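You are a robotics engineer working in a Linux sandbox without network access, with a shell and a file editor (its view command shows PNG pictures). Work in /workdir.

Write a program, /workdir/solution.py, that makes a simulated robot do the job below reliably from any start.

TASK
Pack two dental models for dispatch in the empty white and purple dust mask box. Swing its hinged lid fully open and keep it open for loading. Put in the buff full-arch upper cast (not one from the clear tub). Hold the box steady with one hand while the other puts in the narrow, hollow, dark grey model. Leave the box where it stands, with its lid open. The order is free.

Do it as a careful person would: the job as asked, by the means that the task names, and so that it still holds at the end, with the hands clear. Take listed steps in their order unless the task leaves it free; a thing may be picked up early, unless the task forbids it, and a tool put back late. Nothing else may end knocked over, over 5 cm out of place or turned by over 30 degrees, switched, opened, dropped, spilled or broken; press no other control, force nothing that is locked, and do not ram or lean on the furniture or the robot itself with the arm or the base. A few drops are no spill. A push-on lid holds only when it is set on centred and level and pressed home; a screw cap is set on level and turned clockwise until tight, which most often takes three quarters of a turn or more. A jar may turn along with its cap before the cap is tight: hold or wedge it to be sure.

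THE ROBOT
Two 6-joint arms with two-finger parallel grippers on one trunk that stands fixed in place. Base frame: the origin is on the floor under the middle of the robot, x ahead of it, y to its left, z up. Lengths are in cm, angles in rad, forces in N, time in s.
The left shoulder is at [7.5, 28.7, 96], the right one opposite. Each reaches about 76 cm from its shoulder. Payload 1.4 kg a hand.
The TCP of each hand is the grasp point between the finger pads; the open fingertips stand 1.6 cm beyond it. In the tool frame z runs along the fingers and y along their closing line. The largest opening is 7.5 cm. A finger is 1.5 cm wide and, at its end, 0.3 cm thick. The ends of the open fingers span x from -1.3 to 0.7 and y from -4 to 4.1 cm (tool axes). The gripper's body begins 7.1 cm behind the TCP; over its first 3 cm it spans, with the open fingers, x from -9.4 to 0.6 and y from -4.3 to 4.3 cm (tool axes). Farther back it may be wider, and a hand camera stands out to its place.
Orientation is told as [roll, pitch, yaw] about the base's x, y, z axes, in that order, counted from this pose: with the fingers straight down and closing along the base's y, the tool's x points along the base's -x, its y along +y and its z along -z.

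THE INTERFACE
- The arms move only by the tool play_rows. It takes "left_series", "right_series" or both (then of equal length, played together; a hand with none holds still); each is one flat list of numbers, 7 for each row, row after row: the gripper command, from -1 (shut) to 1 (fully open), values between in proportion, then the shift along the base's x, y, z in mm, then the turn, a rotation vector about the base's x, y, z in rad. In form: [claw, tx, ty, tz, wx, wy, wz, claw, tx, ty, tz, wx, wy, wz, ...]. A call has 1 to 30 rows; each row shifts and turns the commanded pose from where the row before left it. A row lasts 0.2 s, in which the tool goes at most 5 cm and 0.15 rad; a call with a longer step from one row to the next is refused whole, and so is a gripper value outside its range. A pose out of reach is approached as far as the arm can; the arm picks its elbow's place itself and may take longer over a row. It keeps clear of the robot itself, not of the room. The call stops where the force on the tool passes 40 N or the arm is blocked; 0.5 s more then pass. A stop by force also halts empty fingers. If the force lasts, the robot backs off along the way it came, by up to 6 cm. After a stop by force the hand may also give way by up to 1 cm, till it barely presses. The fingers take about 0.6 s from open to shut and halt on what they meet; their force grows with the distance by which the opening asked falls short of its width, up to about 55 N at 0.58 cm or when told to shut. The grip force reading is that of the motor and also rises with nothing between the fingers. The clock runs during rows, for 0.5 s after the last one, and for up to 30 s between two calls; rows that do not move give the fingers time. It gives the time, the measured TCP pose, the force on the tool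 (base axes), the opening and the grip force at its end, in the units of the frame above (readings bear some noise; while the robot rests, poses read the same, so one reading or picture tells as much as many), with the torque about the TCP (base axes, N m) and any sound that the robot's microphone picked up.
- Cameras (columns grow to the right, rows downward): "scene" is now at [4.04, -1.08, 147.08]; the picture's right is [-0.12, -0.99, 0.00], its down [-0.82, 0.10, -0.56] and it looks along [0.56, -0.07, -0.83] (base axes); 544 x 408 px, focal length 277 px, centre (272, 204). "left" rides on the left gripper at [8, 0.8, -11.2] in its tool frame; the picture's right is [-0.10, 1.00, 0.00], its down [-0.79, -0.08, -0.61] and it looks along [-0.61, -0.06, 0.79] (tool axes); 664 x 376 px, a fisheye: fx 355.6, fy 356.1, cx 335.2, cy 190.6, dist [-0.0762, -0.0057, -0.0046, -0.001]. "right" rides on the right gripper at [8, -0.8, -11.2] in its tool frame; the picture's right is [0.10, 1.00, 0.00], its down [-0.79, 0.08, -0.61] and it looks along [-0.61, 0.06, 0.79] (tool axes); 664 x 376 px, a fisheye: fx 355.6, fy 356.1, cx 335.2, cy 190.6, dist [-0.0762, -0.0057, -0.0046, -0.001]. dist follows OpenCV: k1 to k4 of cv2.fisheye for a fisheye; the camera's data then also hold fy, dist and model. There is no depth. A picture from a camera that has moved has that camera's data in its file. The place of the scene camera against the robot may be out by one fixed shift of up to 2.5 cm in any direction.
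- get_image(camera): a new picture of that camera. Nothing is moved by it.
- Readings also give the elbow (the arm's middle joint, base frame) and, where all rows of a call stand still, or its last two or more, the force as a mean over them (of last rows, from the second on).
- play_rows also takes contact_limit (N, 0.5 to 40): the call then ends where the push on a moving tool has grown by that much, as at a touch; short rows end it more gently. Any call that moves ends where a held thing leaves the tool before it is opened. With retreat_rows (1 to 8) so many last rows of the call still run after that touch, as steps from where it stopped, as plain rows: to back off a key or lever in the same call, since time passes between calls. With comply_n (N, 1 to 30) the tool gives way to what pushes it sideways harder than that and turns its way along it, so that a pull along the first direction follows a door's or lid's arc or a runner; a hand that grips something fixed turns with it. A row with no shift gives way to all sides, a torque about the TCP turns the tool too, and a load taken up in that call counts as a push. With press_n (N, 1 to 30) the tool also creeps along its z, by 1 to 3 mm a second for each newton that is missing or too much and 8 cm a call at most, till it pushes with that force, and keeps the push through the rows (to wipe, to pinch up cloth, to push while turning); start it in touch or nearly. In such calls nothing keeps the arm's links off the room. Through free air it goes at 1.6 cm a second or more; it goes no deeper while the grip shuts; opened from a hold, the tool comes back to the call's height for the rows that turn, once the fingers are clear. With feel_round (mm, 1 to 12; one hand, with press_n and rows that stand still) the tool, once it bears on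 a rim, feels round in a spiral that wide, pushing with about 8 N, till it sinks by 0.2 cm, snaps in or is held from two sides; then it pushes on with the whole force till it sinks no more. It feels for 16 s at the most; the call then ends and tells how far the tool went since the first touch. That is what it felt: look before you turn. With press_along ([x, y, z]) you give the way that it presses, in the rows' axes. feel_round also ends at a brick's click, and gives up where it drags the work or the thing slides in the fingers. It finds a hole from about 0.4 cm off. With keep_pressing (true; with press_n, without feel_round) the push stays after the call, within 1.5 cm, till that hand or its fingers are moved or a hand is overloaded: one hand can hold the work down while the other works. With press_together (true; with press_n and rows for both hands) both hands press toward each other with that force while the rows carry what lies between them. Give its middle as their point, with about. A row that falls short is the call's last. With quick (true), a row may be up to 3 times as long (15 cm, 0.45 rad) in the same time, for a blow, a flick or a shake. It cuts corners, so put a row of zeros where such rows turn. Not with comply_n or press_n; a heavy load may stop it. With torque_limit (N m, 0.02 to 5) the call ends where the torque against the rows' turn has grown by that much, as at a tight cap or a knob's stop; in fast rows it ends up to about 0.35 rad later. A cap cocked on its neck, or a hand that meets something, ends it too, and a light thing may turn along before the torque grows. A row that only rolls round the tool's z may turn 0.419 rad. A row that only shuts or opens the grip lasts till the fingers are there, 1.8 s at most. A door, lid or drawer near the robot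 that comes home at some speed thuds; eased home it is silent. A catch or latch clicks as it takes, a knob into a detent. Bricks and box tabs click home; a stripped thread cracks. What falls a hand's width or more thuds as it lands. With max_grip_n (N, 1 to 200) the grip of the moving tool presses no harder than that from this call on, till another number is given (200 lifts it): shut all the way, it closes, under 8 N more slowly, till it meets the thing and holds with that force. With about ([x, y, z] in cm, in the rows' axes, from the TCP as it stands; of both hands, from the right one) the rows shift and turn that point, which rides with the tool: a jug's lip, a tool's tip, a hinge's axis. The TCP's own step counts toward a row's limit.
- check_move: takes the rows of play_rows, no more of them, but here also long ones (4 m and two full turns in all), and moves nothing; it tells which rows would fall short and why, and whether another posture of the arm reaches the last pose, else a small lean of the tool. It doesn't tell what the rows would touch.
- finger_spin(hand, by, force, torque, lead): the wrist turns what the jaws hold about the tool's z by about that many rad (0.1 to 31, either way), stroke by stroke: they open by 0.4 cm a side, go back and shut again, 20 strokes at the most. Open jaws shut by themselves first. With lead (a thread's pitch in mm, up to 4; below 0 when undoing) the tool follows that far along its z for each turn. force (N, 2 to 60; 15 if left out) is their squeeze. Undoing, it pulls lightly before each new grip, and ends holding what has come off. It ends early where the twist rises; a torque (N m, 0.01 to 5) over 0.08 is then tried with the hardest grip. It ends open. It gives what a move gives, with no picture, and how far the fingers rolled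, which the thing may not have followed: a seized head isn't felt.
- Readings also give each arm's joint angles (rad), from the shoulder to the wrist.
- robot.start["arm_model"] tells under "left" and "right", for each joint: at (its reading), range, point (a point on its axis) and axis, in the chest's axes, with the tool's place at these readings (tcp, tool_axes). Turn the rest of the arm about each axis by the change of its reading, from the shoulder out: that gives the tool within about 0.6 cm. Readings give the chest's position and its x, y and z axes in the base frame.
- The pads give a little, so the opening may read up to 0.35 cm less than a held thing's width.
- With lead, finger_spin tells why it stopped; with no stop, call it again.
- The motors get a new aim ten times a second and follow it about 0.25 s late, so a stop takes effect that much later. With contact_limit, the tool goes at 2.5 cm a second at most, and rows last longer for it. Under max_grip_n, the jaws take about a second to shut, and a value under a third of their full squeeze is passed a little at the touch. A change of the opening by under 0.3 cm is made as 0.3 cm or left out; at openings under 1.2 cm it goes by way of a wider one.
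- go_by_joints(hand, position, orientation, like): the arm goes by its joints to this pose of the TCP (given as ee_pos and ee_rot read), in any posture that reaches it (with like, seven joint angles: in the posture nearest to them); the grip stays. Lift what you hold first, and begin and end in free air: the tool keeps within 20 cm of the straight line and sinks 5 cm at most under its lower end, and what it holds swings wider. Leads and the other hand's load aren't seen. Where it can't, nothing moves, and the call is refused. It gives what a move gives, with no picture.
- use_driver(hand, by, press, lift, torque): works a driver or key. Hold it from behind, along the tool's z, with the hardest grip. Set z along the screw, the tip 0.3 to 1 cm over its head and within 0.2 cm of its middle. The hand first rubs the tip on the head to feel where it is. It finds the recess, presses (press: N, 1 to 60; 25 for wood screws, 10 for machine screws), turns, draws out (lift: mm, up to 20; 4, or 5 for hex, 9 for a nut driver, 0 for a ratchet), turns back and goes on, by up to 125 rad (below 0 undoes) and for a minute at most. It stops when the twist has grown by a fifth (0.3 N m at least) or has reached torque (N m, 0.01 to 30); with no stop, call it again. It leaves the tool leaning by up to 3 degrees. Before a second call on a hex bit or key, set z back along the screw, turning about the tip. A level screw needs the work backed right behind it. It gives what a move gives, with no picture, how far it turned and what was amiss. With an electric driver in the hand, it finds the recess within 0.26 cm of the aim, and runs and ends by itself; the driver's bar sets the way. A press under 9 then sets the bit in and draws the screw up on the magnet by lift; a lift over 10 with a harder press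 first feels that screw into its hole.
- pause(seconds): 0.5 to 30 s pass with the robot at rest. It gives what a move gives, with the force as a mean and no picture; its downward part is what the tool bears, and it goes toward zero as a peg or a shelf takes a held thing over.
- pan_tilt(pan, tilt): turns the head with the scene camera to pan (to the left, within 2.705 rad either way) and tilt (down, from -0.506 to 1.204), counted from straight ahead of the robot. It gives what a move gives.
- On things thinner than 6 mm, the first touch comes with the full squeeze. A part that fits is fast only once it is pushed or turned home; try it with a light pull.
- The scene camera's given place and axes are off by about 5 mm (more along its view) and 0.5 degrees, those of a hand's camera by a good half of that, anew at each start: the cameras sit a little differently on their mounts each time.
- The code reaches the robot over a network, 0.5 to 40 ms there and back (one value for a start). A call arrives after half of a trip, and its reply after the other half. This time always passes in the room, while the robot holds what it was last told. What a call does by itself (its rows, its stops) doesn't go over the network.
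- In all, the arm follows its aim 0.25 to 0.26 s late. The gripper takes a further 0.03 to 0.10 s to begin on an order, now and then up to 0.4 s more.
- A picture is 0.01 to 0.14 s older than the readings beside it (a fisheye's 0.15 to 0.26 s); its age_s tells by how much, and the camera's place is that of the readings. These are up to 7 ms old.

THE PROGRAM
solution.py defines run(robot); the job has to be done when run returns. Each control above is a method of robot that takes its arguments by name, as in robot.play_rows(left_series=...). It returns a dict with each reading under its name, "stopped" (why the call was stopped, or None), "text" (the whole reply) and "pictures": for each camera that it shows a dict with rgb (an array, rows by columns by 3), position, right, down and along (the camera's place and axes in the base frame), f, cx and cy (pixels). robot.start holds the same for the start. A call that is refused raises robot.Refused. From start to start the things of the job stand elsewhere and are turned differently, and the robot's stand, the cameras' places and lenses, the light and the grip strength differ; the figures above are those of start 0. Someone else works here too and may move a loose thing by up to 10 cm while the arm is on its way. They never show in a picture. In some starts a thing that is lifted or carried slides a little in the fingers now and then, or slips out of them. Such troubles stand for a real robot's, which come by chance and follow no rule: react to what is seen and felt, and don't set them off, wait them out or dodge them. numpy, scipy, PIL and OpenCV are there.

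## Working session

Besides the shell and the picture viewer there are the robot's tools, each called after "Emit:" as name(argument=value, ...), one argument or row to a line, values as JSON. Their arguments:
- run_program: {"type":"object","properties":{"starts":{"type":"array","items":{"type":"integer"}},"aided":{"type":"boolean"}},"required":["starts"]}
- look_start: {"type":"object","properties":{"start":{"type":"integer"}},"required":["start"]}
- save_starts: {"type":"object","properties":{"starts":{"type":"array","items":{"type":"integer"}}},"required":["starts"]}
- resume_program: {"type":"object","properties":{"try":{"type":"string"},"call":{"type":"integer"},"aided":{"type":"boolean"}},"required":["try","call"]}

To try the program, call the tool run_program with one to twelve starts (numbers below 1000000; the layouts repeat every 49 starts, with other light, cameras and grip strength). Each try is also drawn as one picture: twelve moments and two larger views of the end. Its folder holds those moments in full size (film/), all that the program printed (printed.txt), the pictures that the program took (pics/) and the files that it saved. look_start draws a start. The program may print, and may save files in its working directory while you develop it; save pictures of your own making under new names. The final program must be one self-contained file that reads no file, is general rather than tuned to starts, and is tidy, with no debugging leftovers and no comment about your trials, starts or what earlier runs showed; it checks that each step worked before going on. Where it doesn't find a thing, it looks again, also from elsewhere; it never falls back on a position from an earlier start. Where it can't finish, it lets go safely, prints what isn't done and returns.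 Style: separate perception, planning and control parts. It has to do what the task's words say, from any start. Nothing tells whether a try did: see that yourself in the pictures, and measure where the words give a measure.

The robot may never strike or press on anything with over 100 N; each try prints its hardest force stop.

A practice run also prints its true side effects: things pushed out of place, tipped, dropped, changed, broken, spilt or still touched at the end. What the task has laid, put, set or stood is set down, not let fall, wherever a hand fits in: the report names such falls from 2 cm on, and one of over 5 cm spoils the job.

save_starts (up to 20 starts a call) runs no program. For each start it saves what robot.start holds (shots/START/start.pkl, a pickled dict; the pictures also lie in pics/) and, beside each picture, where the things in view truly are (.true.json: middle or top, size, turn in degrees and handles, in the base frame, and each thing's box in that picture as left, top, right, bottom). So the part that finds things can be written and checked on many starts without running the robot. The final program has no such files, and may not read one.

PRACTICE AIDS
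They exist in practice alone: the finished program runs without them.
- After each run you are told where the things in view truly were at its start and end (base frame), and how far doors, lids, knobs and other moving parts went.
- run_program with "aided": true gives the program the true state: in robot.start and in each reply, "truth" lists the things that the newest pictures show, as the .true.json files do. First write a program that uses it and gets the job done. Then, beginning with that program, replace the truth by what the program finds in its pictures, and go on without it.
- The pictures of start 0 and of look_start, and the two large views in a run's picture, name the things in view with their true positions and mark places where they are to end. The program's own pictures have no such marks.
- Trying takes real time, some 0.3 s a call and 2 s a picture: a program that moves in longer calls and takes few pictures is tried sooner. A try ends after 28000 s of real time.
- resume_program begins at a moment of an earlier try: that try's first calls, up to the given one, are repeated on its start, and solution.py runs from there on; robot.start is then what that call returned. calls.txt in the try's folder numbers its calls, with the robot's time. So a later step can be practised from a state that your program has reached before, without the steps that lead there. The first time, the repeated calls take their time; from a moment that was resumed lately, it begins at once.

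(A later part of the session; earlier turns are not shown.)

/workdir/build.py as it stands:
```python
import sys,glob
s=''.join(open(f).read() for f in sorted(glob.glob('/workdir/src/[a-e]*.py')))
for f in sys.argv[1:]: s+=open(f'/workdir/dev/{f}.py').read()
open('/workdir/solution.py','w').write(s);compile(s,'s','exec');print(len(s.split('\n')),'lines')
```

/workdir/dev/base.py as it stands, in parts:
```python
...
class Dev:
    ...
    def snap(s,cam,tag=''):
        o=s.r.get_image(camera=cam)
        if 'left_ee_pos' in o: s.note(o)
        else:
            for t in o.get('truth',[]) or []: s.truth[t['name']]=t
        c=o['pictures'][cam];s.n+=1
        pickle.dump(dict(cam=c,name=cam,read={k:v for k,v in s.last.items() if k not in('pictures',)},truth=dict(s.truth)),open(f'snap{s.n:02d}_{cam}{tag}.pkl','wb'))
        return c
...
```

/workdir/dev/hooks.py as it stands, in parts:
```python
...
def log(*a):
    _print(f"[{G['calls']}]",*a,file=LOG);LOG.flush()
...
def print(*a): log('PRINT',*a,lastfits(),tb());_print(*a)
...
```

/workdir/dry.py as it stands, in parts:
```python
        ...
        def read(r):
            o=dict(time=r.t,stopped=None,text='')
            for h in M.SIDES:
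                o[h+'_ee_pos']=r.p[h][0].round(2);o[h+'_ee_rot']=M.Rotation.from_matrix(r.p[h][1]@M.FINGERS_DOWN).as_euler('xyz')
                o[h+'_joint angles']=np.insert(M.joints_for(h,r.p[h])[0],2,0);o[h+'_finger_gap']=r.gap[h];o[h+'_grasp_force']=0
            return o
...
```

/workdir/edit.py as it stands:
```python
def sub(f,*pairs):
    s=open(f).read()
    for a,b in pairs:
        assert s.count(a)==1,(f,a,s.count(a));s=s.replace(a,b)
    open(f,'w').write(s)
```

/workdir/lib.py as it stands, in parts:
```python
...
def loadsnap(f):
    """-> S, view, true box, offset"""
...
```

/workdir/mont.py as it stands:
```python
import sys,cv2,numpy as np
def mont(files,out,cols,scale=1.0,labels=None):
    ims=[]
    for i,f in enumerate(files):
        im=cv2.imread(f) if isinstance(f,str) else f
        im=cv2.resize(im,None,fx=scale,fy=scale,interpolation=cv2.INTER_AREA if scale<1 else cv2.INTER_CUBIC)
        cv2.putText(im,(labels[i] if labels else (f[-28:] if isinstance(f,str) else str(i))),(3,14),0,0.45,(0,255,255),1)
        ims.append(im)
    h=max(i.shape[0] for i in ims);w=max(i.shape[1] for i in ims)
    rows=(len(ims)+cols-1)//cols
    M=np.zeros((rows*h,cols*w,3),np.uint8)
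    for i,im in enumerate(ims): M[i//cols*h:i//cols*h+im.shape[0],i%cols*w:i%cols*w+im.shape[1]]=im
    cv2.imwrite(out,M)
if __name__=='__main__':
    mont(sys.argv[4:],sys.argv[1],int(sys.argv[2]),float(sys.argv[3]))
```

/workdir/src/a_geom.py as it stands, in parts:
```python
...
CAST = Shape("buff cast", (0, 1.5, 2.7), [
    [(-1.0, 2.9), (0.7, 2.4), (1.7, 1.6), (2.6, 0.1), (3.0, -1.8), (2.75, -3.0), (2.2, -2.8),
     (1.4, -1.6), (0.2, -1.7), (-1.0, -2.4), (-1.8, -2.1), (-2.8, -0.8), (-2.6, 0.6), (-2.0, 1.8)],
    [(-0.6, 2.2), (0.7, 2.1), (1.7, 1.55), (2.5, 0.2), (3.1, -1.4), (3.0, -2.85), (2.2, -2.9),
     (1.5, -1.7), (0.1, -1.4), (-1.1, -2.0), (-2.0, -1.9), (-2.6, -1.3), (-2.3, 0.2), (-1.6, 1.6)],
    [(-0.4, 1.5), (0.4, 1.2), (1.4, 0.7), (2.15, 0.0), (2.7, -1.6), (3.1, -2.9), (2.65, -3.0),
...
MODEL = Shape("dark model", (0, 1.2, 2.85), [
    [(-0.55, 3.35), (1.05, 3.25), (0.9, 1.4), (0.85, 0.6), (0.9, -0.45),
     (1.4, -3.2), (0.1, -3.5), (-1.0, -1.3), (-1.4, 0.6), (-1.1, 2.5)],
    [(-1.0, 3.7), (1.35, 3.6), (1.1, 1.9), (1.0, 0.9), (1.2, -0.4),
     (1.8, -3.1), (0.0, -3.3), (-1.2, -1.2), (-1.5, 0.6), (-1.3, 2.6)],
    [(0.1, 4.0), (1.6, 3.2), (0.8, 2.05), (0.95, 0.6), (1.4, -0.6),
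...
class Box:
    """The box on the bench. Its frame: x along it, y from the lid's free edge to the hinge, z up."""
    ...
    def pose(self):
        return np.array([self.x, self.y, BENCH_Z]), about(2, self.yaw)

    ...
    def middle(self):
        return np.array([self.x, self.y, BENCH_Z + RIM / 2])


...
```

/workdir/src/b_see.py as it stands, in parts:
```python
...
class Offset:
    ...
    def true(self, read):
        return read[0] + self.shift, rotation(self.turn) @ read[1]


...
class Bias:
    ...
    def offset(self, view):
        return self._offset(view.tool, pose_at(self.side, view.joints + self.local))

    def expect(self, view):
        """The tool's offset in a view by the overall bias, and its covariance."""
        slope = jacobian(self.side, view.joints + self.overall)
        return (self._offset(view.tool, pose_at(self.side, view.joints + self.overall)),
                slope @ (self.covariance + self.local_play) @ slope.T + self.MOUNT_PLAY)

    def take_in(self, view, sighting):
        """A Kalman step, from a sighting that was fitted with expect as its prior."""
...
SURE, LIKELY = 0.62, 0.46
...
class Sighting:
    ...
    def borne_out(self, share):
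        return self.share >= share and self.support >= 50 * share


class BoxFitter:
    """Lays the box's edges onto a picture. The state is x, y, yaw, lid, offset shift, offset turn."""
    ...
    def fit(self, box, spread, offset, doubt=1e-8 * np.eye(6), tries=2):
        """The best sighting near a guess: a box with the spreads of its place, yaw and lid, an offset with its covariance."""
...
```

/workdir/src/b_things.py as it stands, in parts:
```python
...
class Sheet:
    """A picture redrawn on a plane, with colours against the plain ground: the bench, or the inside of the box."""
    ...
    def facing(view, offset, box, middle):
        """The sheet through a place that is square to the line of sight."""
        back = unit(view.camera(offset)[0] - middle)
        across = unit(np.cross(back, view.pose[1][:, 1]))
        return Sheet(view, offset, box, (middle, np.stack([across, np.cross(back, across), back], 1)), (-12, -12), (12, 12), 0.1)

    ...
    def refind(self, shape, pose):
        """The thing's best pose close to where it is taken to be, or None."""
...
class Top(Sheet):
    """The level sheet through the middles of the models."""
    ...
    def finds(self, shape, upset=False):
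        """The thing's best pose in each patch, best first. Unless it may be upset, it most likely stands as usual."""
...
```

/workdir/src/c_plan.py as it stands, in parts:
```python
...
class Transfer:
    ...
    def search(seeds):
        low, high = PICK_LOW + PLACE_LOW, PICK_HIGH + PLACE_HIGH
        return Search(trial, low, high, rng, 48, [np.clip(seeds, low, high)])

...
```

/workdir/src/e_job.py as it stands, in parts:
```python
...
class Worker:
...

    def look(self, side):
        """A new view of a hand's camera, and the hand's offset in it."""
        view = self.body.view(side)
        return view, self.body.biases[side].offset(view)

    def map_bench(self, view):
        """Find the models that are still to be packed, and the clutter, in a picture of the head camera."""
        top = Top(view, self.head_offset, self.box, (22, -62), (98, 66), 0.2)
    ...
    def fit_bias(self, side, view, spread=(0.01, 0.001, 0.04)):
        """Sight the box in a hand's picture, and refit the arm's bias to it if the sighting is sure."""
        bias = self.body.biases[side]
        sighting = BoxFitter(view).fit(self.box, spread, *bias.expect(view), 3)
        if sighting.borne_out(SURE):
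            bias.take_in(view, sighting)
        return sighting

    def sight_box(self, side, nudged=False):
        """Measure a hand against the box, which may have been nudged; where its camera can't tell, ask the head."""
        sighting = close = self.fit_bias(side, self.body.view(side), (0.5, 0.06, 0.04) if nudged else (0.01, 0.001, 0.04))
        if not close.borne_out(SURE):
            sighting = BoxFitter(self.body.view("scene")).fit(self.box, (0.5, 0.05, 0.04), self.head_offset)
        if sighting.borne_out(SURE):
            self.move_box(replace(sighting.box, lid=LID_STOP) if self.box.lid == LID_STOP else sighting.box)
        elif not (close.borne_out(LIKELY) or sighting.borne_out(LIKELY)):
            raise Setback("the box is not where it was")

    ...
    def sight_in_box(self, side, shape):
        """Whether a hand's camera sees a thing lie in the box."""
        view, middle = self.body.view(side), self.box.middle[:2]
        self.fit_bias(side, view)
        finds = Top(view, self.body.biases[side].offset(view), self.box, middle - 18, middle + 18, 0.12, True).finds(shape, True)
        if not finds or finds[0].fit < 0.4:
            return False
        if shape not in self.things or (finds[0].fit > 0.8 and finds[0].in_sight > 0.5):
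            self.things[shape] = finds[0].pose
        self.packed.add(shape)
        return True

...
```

```bash
cd /workdir && cat t_snap.py; cat lib.py | head -60; cat t_kf2.py | head -50; grep -n "def plan_look" -A42 src/c_plan.py
```

```text
from lib import *
# usage: t_snap.py out run nums...
out,run=sys.argv[1:3];ims=[]
for n in sys.argv[3:]:
    f=glob.glob(f'runs/{run}/snap{int(n):02d}_*.pkl')[0]
    S,v,tb,off=loadsnap(f)
    im=np.clip(v.rgb[...,::-1]*1.2,0,255).astype(np.uint8)
    if S['box']: drawbox(v,Sighting(Box(*S['box']),off,0,0,0),im)
    for sh in (CAST,MODEL):
        if sh.name in S['things']:
            for ring in v.pixels(carried(S['things'][sh.name],sh.corners),v.camera(off))[[0,-1]]: cv2.polylines(im,[np.int32(ring.clip(-999,1999))],True,(0,0,255),1)
    cv2.putText(im,f"{n} {S['name']}",(5,20),0,.6,(0,255,255),2);ims.append(cv2.copyMakeBorder(im,0,408-im.shape[0],0,664-im.shape[1],0))
while len(ims)%2: ims.append(0*ims[0])
cv2.imwrite(out,np.vstack([np.hstack(ims[i:i+2]) for i in range(0,len(ims),2)]))
import glob,pickle,json,time,sys
for f in sorted(glob.glob('/workdir/src/[a-e]*.py')): exec(compile(open(f).read(),f,'exec'))
from mont import mont
np.set_printoptions(precision=2,suppress=True,linewidth=200)
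def readpose(r,h): return np.array(r[h+'_ee_pos'],float),Rotation.from_euler('xyz',r[h+'_ee_rot']).as_matrix()@FINGERS_DOWN
def loadsnap(f):
    """-> S, view, true box, offset"""
    S=pickle.load(open(f,'rb'));h=S['name'];r=S['read']
    rj=lambda k:np.delete(np.array(r[k+'_joint angles'],float),2)
    B={k:Bias(k) for k in SIDES}
    if 'bias' in S:
        for k in SIDES: B[k].overall,B[k].local,B[k].covariance=S['bias'][k]
    arms=[arm_bulk(k,rj(k)+B[k].local,round(r[k+'_finger_gap'])) for k in SIDES if k!=h]
    if h=='scene': v=View(S['cam'],arms);off=Offset(*(S['head'] if 'head' in S else S['off']['scene']))
    else:
        hand=readpose(r,h),rj(h),r[h+'_finger_gap']
        m=S['mounts'].get(h)
        if m is None or not np.any(m): m=mount_shift(View(S['cam'],arms,*hand))
        v=View(S['cam'],arms,*hand,m);off=B[h].offset(v) if 'bias' in S else Offset(*S['off'][h])
    S['B']=B
    b=S['truth'].get('dust mask box');l=S['truth'].get('dust mask box lid')
    return S,v,(Box(*b['centre'][:2],np.radians(b['yaw']),np.radians(l['now'])) if b and l else None),off
def drawbox(v,s,im=None,col=(0,255,0),gain=1.3):
    if im is None:
        im=np.clip(v.rgb[...,::-1]*gain,0,255).astype(np.uint8)
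        cs,_=cv2.findContours(v.own.astype(np.uint8),cv2.RETR_LIST,cv2.CHAIN_APPROX_NONE);cv2.drawContours(im,cs,-1,(255,255,0),1)
    f=BoxFitter(v);st=np.concatenate([[s.box.x,s.box.y,s.box.yaw,s.box.lid],s.offset.shift,s.offset.turn])
    P,cam,(px,_)=f._locate(st);r=box_surface(cam[0],unit(P-cam[0]),s.box.lid)[0]
    for p in px[r>np.linalg.norm(P-cam[0],axis=1)-.35]: cv2.circle(im,tuple(int(x) for x in np.round(p)),0 if v.tool is None else 1,col,-1)
    return im
def layout(s):
    T={}
    for f in glob.glob(f'/workdir/shots/{s}/pics/*.true.json'):
        for t in json.load(open(f))['things']: T[t['name']]=t
    b=T['dust mask box'];return Box(*b['centre'][:2],np.radians(b['yaw'])),T
exec(open('t_kf.py').read().split("rep('cur'")[0])
def ev2(g,tau,gl):
    E=[]
    for S in seqs:
        d=np.zeros(6)
        for s in S:
            d=d*np.exp(-s['mv']/tau);b=s['Ji']@d
            if s['free']:
                E.append((s['q1'][2],s['mv'],np.linalg.norm(s['J'][:3]@(pred(s,b)-s['q1']))))
                d=d+(g if s['mv']<.25 else gl)*s['J']@(s['aim']-s['q1']-s['f']*s['hd']-b)
    return np.array(E)
for g,tau,gl in((.3,1e9,.3),(.5,1e9,.5),(.4,1e9,.7),(.7,1e9,.7),(.5,2,.5),(.5,.6,.5)): rep(f'{g} {tau} {gl}',ev2(g,tau,gl))
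243:def plan_look(room, side, target, distance, gap, rng, toward=None, past_box=False):
244-    """A pose from which the hand's camera sees a target just above the fingers, and its cost.
245-
246-    With past_box, neither the walls nor the lid may come into the line of sight.
247-    """
248-    cloud = hand_cloud(gap, 1.5)
249-
250-    def trial(rows):
251-        raised, aside, farther = rows[:, 3:].T
252-        axes = room.axes(side, target, rows[:, :3])
253-        sight = unit(np.stack([np.sin(raised - LENS_TILT), aside, np.cos(raised - LENS_TILT)], 1))
254-        pose = target - turned(axes, LENS + sight * distance * farther[:, None]), axes
255-        cost = room.cost(side, pose, gap, 3.5, 1.5, cloud) + shortfall(-turned(axes, sight)[:, 2], 0.75, 0.3)
256-        cost += 2 * (farther - 1) ** 2 + 8 * (raised - 0.22) ** 2 + aside ** 2
257-        cost += 0.05 * (rows[:, 1:3] ** 2).sum(1) if toward is None else 0.3 * ((axes - toward) ** 2).sum((1, 2))
258-        if past_box:
259-            reaches = np.arange(1.0, 22)
260-            found = room.distances_of(target - turned(axes, sight)[:, None] * reaches[:, None])
261-            cost += shortfall(np.minimum(found["walls"], found["lid"]), 2.8, 1.0).mean(1) * 3
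262-        return cost, lambda total: (first(pose), total)
263-
264-    low, high = AXES_LOW + [0.1, -0.5, 0.8], AXES_HIGH + [0.35, 0.5, 1.7]
265-    return Search(trial, low, high, rng, 48).advance(40).result()
266-
267-
268-# ---------------------------------------------------------------- the lid
269-
270-def edge_point(name, along):
271-    """Points on a top edge of the box; along runs with the box's x or y."""
272-    normal, distance, _ = EDGES[name]
273-    return normal * distance + np.abs(normal[[1, 0, 2]]) * along[:, None] + UP * (RIM + CARD)
274-
275-
276-def lean_on_edge(point, normal, axes, depth):
277-    """Lay the shut fingers across a level edge with their tip some depth below it, on the normal's side.
278-
279-    Gives the pose, how far the touching face leans from upright over the edge, and the cost of a poor overlap.
280-    """
281-    corners, lines = TIP_CORNERS @ transposed(axes), FINGER_LINES @ transposed(axes)
282-    below = (depth + turned(axes, TIP)[:, 2])[:, None] - corners[..., 2]
283-    runs = below / np.maximum(lines[..., 2], 0.1)
284-    crossings = corners + runs[..., None] * lines
285-    pick = np.arange(len(axes)), np.argmin(crossings @ normal, 1)
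```

```bash
cd /workdir && cat > t_rep.py <<'EOF'
from lib import *
import re,copy
from multiprocessing import Pool
NAMES={CAST:'buff upper cast',MODEL:'hollow printed model'}
def one(d):
    T=open(d+'/log.txt').read();kind={int(n):k for k,n in re.findall(r'(sight_box|sight_thing|sight_closely|sight_in_box) #(\d+)',T)}
    out=[];BB=None
    for f in sorted(glob.glob(d+'/snap*.pkl'),key=lambda f:int(re.search(r'snap(\d+)',f)[1])):
        n=int(re.search(r'snap(\d+)',f)[1])
        if n not in kind or 'scene' in f: continue
        S,v,tb,off=loadsnap(f);h=S['name'];box=Box(*S['box'])
        if BB is None: BB=copy.deepcopy(S['B'])
        b=BB[h];b.local=b.overall if kind[n]=='sight_thing' else b.local
        s=BoxFitter(v).fit(box,(0.01,0.001,0.04),*b.expect(v),3)
        if s.borne_out(SURE): b.take_in(v,s)
        if kind[n] in('sight_thing','sight_closely') and tb:
            line=re.search(rf'{kind[n]} #{n} (.*)',T)[1]
            m=re.search(r'True \[(.*?)\].*TRUE \[(.*?)\]',line)
            if not m: continue
            old=np.array(m[1].split(),float);true=np.array(m[2].split(','),float)
            sh=min(NAMES,key=lambda k:np.linalg.norm(np.array(S['truth'][NAMES[k]]['centre'])-true))
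            if sh.name not in S['things']: continue
            p=S['things'][sh.name]
            if kind[n]=='sight_thing':
                F=Top(v,b.offset(v),box,p[0][:2]-20,p[0][:2]+20,0.12).finds(sh,True);F=[x for x in F if np.linalg.norm(x.pose[0]-old)<5];fi=F[0] if F else None
            else: fi=Sheet.facing(v,b.offset(v),box,p[0]).refind(sh,p)
            e=np.array([box.x-tb.x,box.y-tb.y])
            if fi: out.append((d[5:],n,h[0],kind[n][6],s.support,s.share,np.linalg.norm(old[:2]-true[:2]-e),np.linalg.norm(fi.pose[0][:2]-true[:2]-e),old[2]-true[2],fi.pose[0][2]-true[2]))
    return out
if __name__=='__main__':
    D=sorted(sum((glob.glob(f'runs/{p}*') for p in sys.argv[1:]),[]))
    with Pool(2) as P: R=sum(P.map(one,D,1),[])
    pickle.dump(R,open('v/rep.pkl','wb'))
    for k in 'tc':
        A=np.array([r[4:] for r in R if r[3]==k]);ok=(A[:,1]>=SURE)&(A[:,0]>=31)
        print(k,len(A),'fit ok',ok.sum(),'old',np.percentile(A[:,2],[50,80,95,100]),'new',np.percentile(A[:,3],[50,80,95,100]),'z',np.abs(A[:,4:]).mean(0))
    for r in R:
        if max(r[6:8])>1.4: print(*r[:4],*np.round(r[4:],2))
EOF
export OMP_NUM_THREADS=1 OPENBLAS_NUM_THREADS=1; time python t_rep.py 029 030 039
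```

```text
t 114 fit ok 79 old [0.57 1.02 1.99 3.79] new [0.37 0.71 1.16 3.4 ] z [0.1 0.1]
c 100 fit ok 71 old [0.47 0.77 1.77 2.1 ] new [0.35 0.65 1.05 1.77] z [0.17 0.15]
029_start78 24 l t 11.52 0.87 1.82 1.8 -0.1 -0.1
029_start82 20 r t 275.7 0.79 3.79 3.4 -0.1 -0.1
030_start49 29 l c 155.88 0.9 1.44 1.29 0.5 -0.18
039_start103 11 r t 156.73 0.75 2.04 2.61 -0.1 -0.1
039_start103 13 r t 93.86 0.72 1.97 0.16 -0.1 -0.1
039_start115 31 l t 331.7 0.83 2.1 0.64 -0.1 -0.1
039_start115 32 l c 270.56 0.78 2.1 1.02 -0.6 -0.31
039_start115 36 l t 292.43 0.85 2.26 0.94 -0.1 -0.1
039_start115 37 l c 303.11 0.85 2.08 1.14 -0.6 -0.25
039_start115 41 l t 320.99 0.83 1.8 0.8 -0.1 -0.1
039_start115 42 l c 286.79 0.82 1.8 0.94 -0.5 -0.11
039_start115 46 l t 311.43 0.8 2.26 0.75 -0.1 -0.1
039_start115 47 l c 279.96 0.83 2.03 0.95 -0.6 -0.25
039_start115 63 l t 294.62 0.83 1.91 0.74 -0.1 -0.1
039_start115 64 l c 270.85 0.79 1.77 0.84 -0.5 -0.25
039_start115 68 l t 259.12 0.86 2.25 0.74 -0.1 -0.1
039_start115 69 l c 270.14 0.84 1.53 1.28 -0.4 -0.15
039_start158 24 l t 0.0 0.0 1.47 1.42 -0.1 -0.1
039_start158 36 l c 0.0 0.0 1.81 1.77 0.3 0.35
039_start59 11 r t 175.52 0.79 1.73 0.96 -0.1 -0.1
real	3m56.300s
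user	6m34.357s
sys	0m1.336s
```

```bash
cd /workdir && cat > /tmp/e.py <<'EOF'
import sys;sys.path.insert(0,'/workdir')
from edit import sub
sub('src/e_job.py',
('''    def look(self, side):
        """A new view of a hand's camera, and the hand's offset in it."""
        view = self.body.view(side)
        return view, self.body.biases[side].offset(view)

''',''),
('''    def sight_box(self, side, nudged=False):''','''    def look(self, side):
        """A new view of a hand's camera, and the hand's offset in it."""
        view = self.body.view(side)
        self.fit_bias(side, view)
        return view, self.body.biases[side].offset(view)

    def sight_box(self, side, nudged=False):'''),
('''        view, middle = self.body.view(side), self.box.middle[:2]
        self.fit_bias(side, view)
        finds = Top(view, self.body.biases[side].offset(view), self.box, middle - 18, middle + 18, 0.12, True).finds(shape, True)
''','''        middle = self.box.middle[:2]
        finds = Top(*self.look(side), self.box, middle - 18, middle + 18, 0.12, True).finds(shape, True)
'''))
EOF
cat edit.py; python /tmp/e.py; cat dry.py
```

```text
def sub(f,*pairs):
    s=open(f).read()
    for a,b in pairs:
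        assert s.count(a)==1,(f,a,s.count(a));s=s.replace(a,b)
    open(f,'w').write(s)
# offline dry run: ideal arms, perception replaced by the layout's truth. usage: dry.py starts...
import sys,os,glob,json,pickle,time,importlib.util,numpy as np
from multiprocessing import Pool
def one(s):
    os.makedirs(f'/tmp/dry{s}',exist_ok=True);os.chdir(f'/tmp/dry{s}')
    src=''.join(open(f).read() for f in sorted(glob.glob('/workdir/src/[a-e]*.py')))
    import types;M=types.ModuleType('sol');sys.modules['sol']=M;g=M.__dict__;exec(compile(src,'sol','exec'),g)
    T={t['name']:t for f in glob.glob(f'/workdir/shots/{s}/pics/*.true.json') for t in json.load(open(f))['things']}
    b=T['dust mask box'];P=lambda n:(np.array([*T[n]['centre'][:2],75.3]),M.about(2,np.radians(T[n]['yaw'])))
    st=pickle.load(open(f'/workdir/shots/{s}/start.pkl','rb'))
    class R:
        Refused=KeyError
        def __init__(r):
            r.start=st;r.t=0;r.gap=dict.fromkeys(M.SIDES,7.5);r.width={}
            r.p={h:(np.array(st[h+'_ee_pos']),M.Rotation.from_euler('xyz',st[h+'_ee_rot']).as_matrix()@M.FINGERS_DOWN) for h in M.SIDES}
        def read(r):
            o=dict(time=r.t,stopped=None,text='')
            for h in M.SIDES:
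                o[h+'_ee_pos']=r.p[h][0].round(2);o[h+'_ee_rot']=M.Rotation.from_matrix(r.p[h][1]@M.FINGERS_DOWN).as_euler('xyz')
                o[h+'_joint angles']=np.insert(M.joints_for(h,r.p[h])[0],2,0);o[h+'_finger_gap']=r.gap[h];o[h+'_grasp_force']=0
            return o
        def play_rows(r,max_grip_n=200,**k):
            for h in M.SIDES:
                rows=np.reshape(k.get(h+'_series',[]),(-1,7));assert len(rows)<=30
                for row in rows:
                    assert np.linalg.norm(row[1:4])<=50 and np.linalg.norm(row[4:])<=.15 and abs(row[0])<=1
                    r.p[h]=r.p[h][0]+row[1:4]/10,M.rotation(row[4:])@r.p[h][1]
                    if row[0]>-1: r.width.pop(h,0)
                    elif 15<max_grip_n<100 and r.p[h][0][2]<79: r.width[h]=W['width']
                    r.gap[h]=max((row[0]+1)*3.75,r.width.get(h,0))
                if len(rows): n=len(rows)
            r.t+=.2*n+.5;return r.read()
        def pan_tilt(r,**k): return r.read()
    W={};M.JOINT_FRICTION=M.JOINT_FRICTION*0;M.FRICTION_PER_CM_OF_REACH=M.JOINT_FRICTION;Wk=M.Worker
    def calibrate(j):
        j.box=M.Box(*b['centre'][:2],np.radians(b['yaw']));j.things={M.CAST:P('buff upper cast'),M.MODEL:P('hollow printed model')}
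        for h in M.SIDES: j.go_look(h,j.box.middle,28)
        j.park();j.calibrated=True
    Wk.calibrate=calibrate;Wk.survey=lambda j:j.move_box(j.box);Wk.sight_box=Wk.sight_lid=lambda j,*a,**k:None;Wk.sight_thing=lambda j,*a,**k:True;Wk.sight_closely=lambda j,*a,**k:True
    Wk.sight_in_box=lambda j,c,sh:(j.packed.add(sh),True)[1]
    if hasattr(Wk,'sight_held'): Wk.sight_held=lambda j,side,sh,held:held
    pt=M.plan_transfer
    def ptw(*a,**k): r=pt(*a,**k);W['width']=r.width;return r
    M.plan_transfer=ptw
    H=open('/workdir/dev/hooks.py').read().replace("if n=='get_image'","if 0").replace("if G.get('watch') and","if 0 and").replace("SHOTS=True","SHOTS=False");exec(compile(H,'hooks','exec'),g)
    t=time.time();M.run(R());L=open('log.txt').read().split('\n')
    keep=[l.split('] ',1)[-1] for l in L if any(w in l for w in('plan_path','plan_look','PRINT','Error','plan_roles','bars'))]
    tr=[l.split('] ',1)[-1].split(' at')[0][14:]+' x'+l.split('[')[2].split()[0] for l,m in zip(L,L[1:]) if 'plan_transfer' in l and ('sight_closely' in m or 'plan_path' in m)]
    ho=[l.split('plan_holds ')[1][:9] for l in L if 'plan_holds' in l]
    import re
    return re.sub(r' \(\d+s\)|plan_|buff |dark ','',f"{s:2d} {time.time()-t:.0f}s {'; '.join(keep)} || {'; '.join(tr)}")
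if __name__=='__main__':
    for r in Pool(2,maxtasksperchild=1).imap(one,[int(x) for x in sys.argv[1:]]): print(r,flush=True)
```

```bash
cd /workdir && export OMP_NUM_THREADS=1 OPENBLAS_NUM_THREADS=1; time python dry.py 5 10 11 36; python build.py hooks; cp -r src src_bak7
```

```text
 5 258s roles model l 11.4 press 5.0; roles cast r 2.1 ; roles model l 9.0 pinch 0.2 || r cast 2.07 fall 2.5 x2.5; l model 8.73 fall 3.8 x6.7
10 150s roles model l 10.8 press 5.0; roles cast l 20.2 ; roles model l 12.3 press 5.0 || l cast 19.92 fall 4.3 x3.5; l model 7.28 fall 3.8 x2.2
11 161s roles model l 11.0 press 5.0; roles cast l 15.1 ; roles model l 12.3 press 5.0 || l cast 15.05 fall 4.6 x0.7; l model 7.25 fall 3.7 x5.7
36 150s roles model r 7.5 press 5.1; roles cast r 6.3 ; roles model l 8.8 pinch 0.1; path l cost 3.8; path l cost 3.7 || r cast 6.28 fall 3.6 x-1.1; l model 8.69 fall 3.9 x4.5
2465 lines
real	6m49.647s
user	11m0.180s
sys	0m31.147s
```

Emit:
run_program(
  starts=[115,59,158,103,134,149,150,151,153,154,155,156],
  aided=true,
)

```text
start 115: the program ran to its end; ended at 467 s after 153 calls; force stops 0; side effects: none; picture: runs/040_start115/film.png
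truly, at the start (base frame, cm): dust mask box lid middle [61.5, 0.2, 80.9], turned to -0.0 degrees (shut 0.0, open 110.0); buff upper cast middle [45.1, -9.2, 75.4], turned 40.0 degrees; dust mask box middle [61.5, 0.2, 77.4], turned 39.0 degrees; hollow printed model middle [41.4, 13.5, 75.4], turned 75.0 degrees; small base former middle [54.2, 28.7, 75.6], turned -90.0 degrees; white cast scrap middle [59.2, 35.6, 76.7], turned -66.0 degrees
truly, at the end (base frame, cm): dust mask box lid middle [57.8, 5.2, 85.1], turned to 110.0 degrees (shut 0.0, open 110.0); buff upper cast middle [64.5, 2.7, 75.8], turned 139.0 degrees; dust mask box middle [61.7, 0.3, 77.4], turned 39.0 degrees; hollow printed model middle [57.5, -2.6, 75.8], turned 51.0 degrees; fine bur middle [42.0, 61.5, 75.0], turned 54.0 degrees; handpiece middle [48.4, 54.8, 75.3], turned 53.0 degrees; collet ring middle [48.8, 54.4, 75.3], turned to 0.0 degrees (shut 0.0, open 60.0)
truly, parts that move: dust mask box lid turns from 0 (shut) to 110 (open) degrees: -0 at the start, -0 to 110 on the way, 110 at the end; collet ring turns from 0 (shut) to 60 (open) degrees: 0 at the start, 0 to 0 on the way, 0 at the end
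Setback: stopped in row 7 (left hand): the held thing left the tool; the commanded pose is now the measured one

start 59: the program ran to its end; ended at 574 s after 156 calls; force stops 0; side effects: none; picture: runs/040_start59/film.png
truly, at the start (base frame, cm): dust mask box lid middle [68.9, 1.1, 80.9], turned to -0.0 degrees (shut 0.0, open 110.0); buff upper cast middle [49.3, -6.6, 75.4], turned -1.0 degrees; dust mask box middle [68.9, 1.1, 77.4], turned 93.0 degrees; hollow printed model middle [48.8, 11.3, 75.4], turned 138.0 degrees; microfibre cloth middle [55.2, -47.2, 74.3], its own corners [[42.8, -36.5, 74.3], [44.2, -58.8, 74.4], [66.9, -57.5, 74.3], [65.4, -35.2, 74.4]], 100% lying open; sponge middle [43.0, -75.0, 75.6]
truly, at the end (base frame, cm): dust mask box lid middle [59.7, -0.5, 85.1], turned to 110.0 degrees (shut 0.0, open 110.0); buff upper cast middle [63.8, 4.1, 76.3], turned -127.0 degrees; dust mask box middle [65.9, 0.8, 77.4], turned 102.0 degrees; hollow printed model middle [66.7, -0.7, 75.7], turned 176.0 degrees; handpiece middle [48.4, 59.8, 75.3], turned 53.0 degrees; collet ring middle [48.8, 59.4, 75.3], turned to 0.0 degrees (shut 0.0, open 60.0)
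truly, parts that move: dust mask box lid turns from 0 (shut) to 110 (open) degrees: -0 at the start, -0 to 110 on the way, 110 at the end; collet ring turns from 0 (shut) to 60 (open) degrees: 0 at the start, 0 to 0 on the way, 0 at the end
Setback: the buff cast has been moved
Setback: stopped in row 3 (left hand): the held thing left the tool; the commanded pose is now the measured one

start 158: the program ran to its end; ended at 576 s after 167 calls; force stops 0; side effects: none; picture: runs/040_start158/film.png
truly, at the start (base frame, cm): dust mask box lid middle [67.0, 8.6, 80.9], turned to -0.0 degrees (shut 0.0, open 110.0); buff upper cast middle [46.1, -14.1, 75.4], turned 113.0 degrees; dust mask box middle [67.0, 8.6, 77.4], turned 81.0 degrees; hollow printed model middle [48.7, 22.6, 75.4], turned 172.0 degrees; small base former middle [54.2, 33.8, 75.6], turned -90.0 degrees
truly, at the end (base frame, cm): dust mask box lid middle [61.9, 11.2, 85.1], turned to 109.8 degrees (shut 0.0, open 110.0); buff upper cast middle [66.1, 7.2, 75.8], turned 106.0 degrees; dust mask box middle [67.8, 9.2, 77.4], turned 71.0 degrees; hollow printed model middle [69.5, 13.0, 75.8], turned -83.0 degrees; handpiece middle [48.4, 59.8, 75.3], turned 53.0 degrees; collet ring middle [48.8, 59.4, 75.3], turned to 0.0 degrees (shut 0.0, open 60.0)
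truly, parts that move: dust mask box lid turns from 0 (shut) to 110 (open) degrees: -0 at the start, -0 to 110 on the way, 109.8 at the end; collet ring turns from 0 (shut) to 60 (open) degrees: 0 at the start, 0 to 0 on the way, 0 at the end
Setback: stopped in row 3 (right hand): the held thing left the tool; the commanded pose is now the measured one

start 103: the program ran to its end; ended at 599 s after 159 calls; force stops 0; side effects: none; picture: runs/040_start103/film.png
truly, at the start (base frame, cm): dust mask box lid middle [59.4, -3.4, 80.9], turned to -0.0 degrees (shut 0.0, open 110.0); buff upper cast middle [40.2, -14.5, 75.4], turned -138.0 degrees; dust mask box middle [59.4, -3.4, 77.4], turned 35.0 degrees; hollow printed model middle [42.5, 24.2, 75.4], turned 168.0 degrees; small base former middle [54.2, 23.7, 75.6], turned -90.0 degrees
truly, at the end (base frame, cm): dust mask box lid middle [56.0, 2.1, 85.1], turned to 110.0 degrees (shut 0.0, open 110.0); buff upper cast middle [56.3, -3.4, 75.8], turned -129.0 degrees; dust mask box middle [59.6, -3.0, 77.4], turned 35.0 degrees; hollow printed model middle [61.4, -1.2, 75.8], turned 40.0 degrees; handpiece middle [48.4, 49.8, 75.3], turned 53.0 degrees; collet ring middle [48.8, 49.4, 75.3], turned to 0.0 degrees (shut 0.0, open 60.0)
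truly, parts that move: dust mask box lid turns from 0 (shut) to 110 (open) degrees: -0 at the start, -0 to 110 on the way, 110 at the end; collet ring turns from 0 (shut) to 60 (open) degrees: 0 at the start, 0 to 0 on the way, 0 at the end
Setback: the dark model is not to be seen where it was

start 134: the program ran to its end; ended at 481 s after 147 calls; force stops 0; side effects: none; picture: runs/040_start134/film.png
truly, at the start (base frame, cm): dust mask box lid middle [61.9, -0.1, 80.9], turned to -0.0 degrees (shut 0.0, open 110.0); buff upper cast middle [50.1, -28.4, 75.4], turned 26.0 degrees; dust mask box middle [61.9, -0.1, 77.4], turned 61.0 degrees; hollow printed model middle [38.1, 11.7, 75.4], turned 71.0 degrees; small base former middle [54.2, 28.7, 75.6], turned -90.0 degrees; white cast scrap middle [59.2, 35.6, 76.7], turned -66.0 degrees
truly, at the end (base frame, cm): dust mask box lid middle [56.6, 3.8, 85.1], turned to 110.0 degrees (shut 0.0, open 110.0); dust mask box middle [61.7, 0.2, 77.4], turned 55.0 degrees; hollow printed model middle [60.6, -5.1, 77.2], turned -25.0 degrees; handpiece middle [48.4, 54.8, 75.3], turned 53.0 degrees; collet ring middle [48.8, 54.4, 75.3], turned to 0.0 degrees (shut 0.0, open 60.0)
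truly, parts that move: dust mask box lid turns from 0 (shut) to 110 (open) degrees: -0 at the start, -0 to 110 on the way, 110 at the end; collet ring turns from 0 (shut) to 60 (open) degrees: 0 at the start, 0 to 0 on the way, 0 at the end
Setback: stopped in row 10 (right hand): the held thing left the tool; the commanded pose is now the measured one

start 149: the program ran to its end; ended at 428 s after 135 calls; force stops 0; side effects: none; picture: runs/040_start149/film.png
truly, at the start (base frame, cm): dust mask box lid middle [69.5, 4.8, 80.9], turned to -0.0 degrees (shut 0.0, open 110.0); buff upper cast middle [49.8, -21.4, 75.4], turned -114.0 degrees; dust mask box middle [69.5, 4.8, 77.4], turned -49.0 degrees; hollow printed model middle [54.4, 6.0, 75.4], turned -166.0 degrees; handpiece middle [53.4, 59.8, 75.3], turned 53.0 degrees; collet ring middle [53.8, 59.4, 75.3], turned to 0.0 degrees (shut 0.0, open 60.0); small base former middle [59.2, 33.7, 75.6], turned -90.0 degrees
truly, at the end (base frame, cm): dust mask box lid middle [74.7, 9.5, 85.1], turned to 110.0 degrees (shut 0.0, open 110.0); buff upper cast middle [72.3, 4.0, 75.8], turned -92.0 degrees; dust mask box middle [69.8, 5.6, 77.4], turned -51.0 degrees; hollow printed model middle [67.4, 8.6, 75.8], turned -111.0 degrees
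truly, parts that move: dust mask box lid turns from 0 (shut) to 110 (open) degrees: -0 at the start, -0 to 110 on the way, 110 at the end; collet ring turns from 0 (shut) to 60 (open) degrees: 0 at the start, 0 to 0 on the way, 0 at the end

start 150: the program ran to its end; ended at 504 s after 137 calls; force stops 0; side effects: none; picture: runs/040_start150/film.png
truly, at the start (base frame, cm): dust mask box lid middle [60.4, -3.8, 80.9], turned to -0.0 degrees (shut 0.0, open 110.0); buff upper cast middle [47.4, -22.2, 75.4], turned 160.0 degrees; dust mask box middle [60.4, -3.8, 77.4], turned 175.0 degrees; hollow printed model middle [46.3, 7.2, 75.4], turned -23.0 degrees; small base former middle [54.2, 28.7, 75.6], turned -90.0 degrees
truly, at the end (base frame, cm): dust mask box lid middle [60.2, -10.3, 85.1], turned to 110.0 degrees (shut 0.0, open 110.0); buff upper cast middle [58.1, -3.1, 75.8], turned 175.0 degrees; dust mask box middle [60.5, -4.0, 77.4], turned 177.0 degrees; hollow printed model middle [66.9, -2.5, 77.7], turned -165.0 degrees; handpiece middle [48.4, 54.8, 75.3], turned 53.0 degrees; collet ring middle [48.8, 54.4, 75.3], turned to 0.0 degrees (shut 0.0, open 60.0)
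truly, parts that move: dust mask box lid turns from 0 (shut) to 110 (open) degrees: -0 at the start, -0 to 110 on the way, 110 at the end; collet ring turns from 0 (shut) to 60 (open) degrees: 0 at the start, 0 to 0 on the way, 0 at the end

start 151: the program ran to its end; ended at 406 s after 127 calls; force stops 0; side effects: none; picture: runs/040_start151/film.png
truly, at the start (base frame, cm): dust mask box lid middle [63.3, 2.4, 80.9], turned to -0.0 degrees (shut 0.0, open 110.0); buff upper cast middle [41.3, -9.7, 75.4], turned 178.0 degrees; dust mask box middle [63.3, 2.4, 77.4], turned -131.0 degrees; hollow printed model middle [40.3, 19.6, 75.4], turned -86.0 degrees; small base former middle [54.2, 28.8, 75.6], turned -90.0 degrees
truly, at the end (base frame, cm): dust mask box lid middle [68.0, -1.8, 85.1], turned to 110.0 degrees (shut 0.0, open 110.0); buff upper cast middle [61.3, 0.5, 75.8], turned -180.0 degrees; dust mask box middle [63.6, 2.6, 77.4], turned -135.0 degrees; hollow printed model middle [65.9, 5.0, 75.8], turned -129.0 degrees; handpiece middle [48.4, 54.8, 75.3], turned 53.0 degrees; collet ring middle [48.8, 54.4, 75.3], turned to 0.0 degrees (shut 0.0, open 60.0)
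truly, parts that move: dust mask box lid turns from 0 (shut) to 110 (open) degrees: -0 at the start, -0 to 110 on the way, 110 at the end; collet ring turns from 0 (shut) to 60 (open) degrees: 0 at the start, 0 to 0 on the way, 0 at the end

start 153: the program ran to its end; ended at 437 s after 129 calls; force stops 0; side effects: none; picture: runs/040_start153/film.png
truly, at the start (base frame, cm): dust mask box lid middle [61.0, -2.7, 80.9], turned to -0.0 degrees (shut 0.0, open 110.0); buff upper cast middle [51.6, -27.2, 75.4], turned -168.0 degrees; dust mask box middle [61.0, -2.7, 77.4], turned 87.0 degrees; hollow printed model middle [37.7, 13.6, 75.4], turned 41.0 degrees; small base former middle [54.2, 28.7, 75.6], turned -90.0 degrees
truly, at the end (base frame, cm): dust mask box lid middle [54.1, -3.1, 85.1], turned to 109.2 degrees (shut 0.0, open 110.0); buff upper cast middle [59.7, -5.9, 75.8], turned 91.0 degrees; dust mask box middle [60.3, -3.1, 77.4], turned 90.0 degrees; hollow printed model middle [60.9, 0.6, 75.8], turned 47.0 degrees; handpiece middle [48.4, 54.8, 75.3], turned 53.0 degrees; collet ring middle [48.8, 54.4, 75.3], turned to 0.0 degrees (shut 0.0, open 60.0)
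truly, parts that move: dust mask box lid turns from 0 (shut) to 110 (open) degrees: -0 at the start, -0 to 109.2 on the way, 109.2 at the end; collet ring turns from 0 (shut) to 60 (open) degrees: 0 at the start, 0 to 0 on the way, 0 at the end

start 154: the program ran to its end; ended at 558 s after 148 calls; force stops 0; side effects: none; picture: runs/040_start154/film.png
truly, at the start (base frame, cm): dust mask box lid middle [55.9, -1.0, 80.9], turned to -0.0 degrees (shut 0.0, open 110.0); buff upper cast middle [47.0, -28.9, 75.4], turned 163.0 degrees; dust mask box middle [55.9, -1.0, 77.4], turned -110.0 degrees; hollow printed model middle [66.6, 15.6, 75.4], turned 144.0 degrees
truly, at the end (base frame, cm): dust mask box lid middle [61.2, -2.8, 85.1], turned to 110.0 degrees (shut 0.0, open 110.0); buff upper cast middle [55.0, -3.1, 75.8], turned 61.0 degrees; dust mask box middle [55.2, -1.0, 77.4], turned -106.0 degrees; hollow printed model middle [55.9, 2.8, 75.8], turned 70.0 degrees; fine bur middle [47.0, 61.5, 75.0], turned 54.0 degrees
truly, parts that move: dust mask box lid turns from 0 (shut) to 110 (open) degrees: -0 at the start, -0 to 110 on the way, 110 at the end
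Setback: stopped in row 6 (right hand): the held thing left the tool; the commanded pose is now the measured one
Setback: an arm fell short of its aim

start 155: the program ran to its end; ended at 470 s after 126 calls; force stops 0; side effects: none; picture: runs/040_start155/film.png
truly, at the start (base frame, cm): dust mask box lid middle [50.7, 1.8, 80.9], turned to -0.0 degrees (shut 0.0, open 110.0); buff upper cast middle [51.9, -26.5, 75.4], turned -104.0 degrees; dust mask box middle [50.7, 1.8, 77.4], turned 53.0 degrees; hollow printed model middle [35.1, 18.3, 75.4], turned 166.0 degrees; small base former middle [49.2, 28.8, 75.6], turned -90.0 degrees; white cast scrap middle [54.2, 35.6, 76.7], turned -66.0 degrees; yellow cast scrap middle [59.5, 32.4, 77.8], turned -130.0 degrees; yellow cast scrap middle [57.8, 34.5, 77.4], turned -121.0 degrees; yellow upper cast middle [58.5, 33.3, 75.7], turned 33.0 degrees; blue impression tray middle [60.1, 37.1, 78.2], turned 139.0 degrees; yellow cast scrap middle [57.2, 39.4, 77.2], turned -146.0 degrees; yellow cast scrap middle [59.1, 39.4, 78.4], turned -157.0 degrees; clear tub middle [60.4, 36.5, 77.4], turned -148.0 degrees
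truly, at the end (base frame, cm): dust mask box lid middle [46.3, 5.4, 85.1], turned to 110.0 degrees (shut 0.0, open 110.0); buff upper cast middle [52.3, 5.2, 75.8], turned 0.0 degrees; dust mask box middle [51.5, 1.8, 77.4], turned 55.0 degrees; hollow printed model middle [47.6, -1.3, 75.8], turned 158.0 degrees; handpiece middle [43.4, 54.8, 75.3], turned 53.0 degrees; collet ring middle [43.8, 54.4, 75.3], turned to 0.0 degrees (shut 0.0, open 60.0); microfibre cloth middle [50.2, -52.2, 74.3], its own corners [[37.8, -41.5, 74.3], [39.2, -63.8, 74.4], [61.9, -62.5, 74.3], [60.4, -40.2, 74.4]], 100% lying open; white cast scrap middle [54.2, 35.6, 76.7], turned -66.0 degrees; small base former middle [49.2, 28.8, 75.6], turned -90.0 degrees
truly, parts that move: dust mask box lid turns from 0 (shut) to 110 (open) degrees: -0 at the start, -0 to 110 on the way, 110 at the end; collet ring turns from 0 (shut) to 60 (open) degrees: 0 at the start, 0 to 0 on the way, 0 at the end
Setback: the buff cast has been moved

start 156: the program ran to its end; ended at 616 s after 181 calls; force stops 0; side effects: none; picture: runs/040_start156/film.png
truly, at the start (base frame, cm): dust mask box lid middle [51.9, 1.9, 80.9], turned to -0.0 degrees (shut 0.0, open 110.0); buff upper cast middle [41.7, -13.8, 75.4], turned 0.0 degrees; dust mask box middle [51.9, 1.9, 77.4], turned -45.0 degrees; hollow printed model middle [39.6, 23.8, 75.4], turned 5.0 degrees; small base former middle [54.2, 28.8, 75.6], turned -90.0 degrees
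truly, at the end (base frame, cm): dust mask box lid middle [56.6, 6.4, 85.1], turned to 110.0 degrees (shut 0.0, open 110.0); buff upper cast middle [54.6, 0.1, 75.8], turned -56.0 degrees; dust mask box middle [52.3, 2.0, 77.4], turned -44.0 degrees; hollow printed model middle [49.8, 5.8, 75.8], turned 59.0 degrees; handpiece middle [48.4, 54.8, 75.3], turned 53.0 degrees; collet ring middle [48.8, 54.4, 75.3], turned to 0.0 degrees (shut 0.0, open 60.0)
truly, parts that move: dust mask box lid turns from 0 (shut) to 110 (open) degrees: -0 at the start, -0 to 110 on the way, 110 at the end; collet ring turns from 0 (shut) to 60 (open) degrees: 0 at the start, 0 to 0 on the way, 0 at the end
Setback: the buff cast has been moved
Setback: stopped in row 16 (left hand): the held thing left the tool; the commanded pose is now the measured one
```

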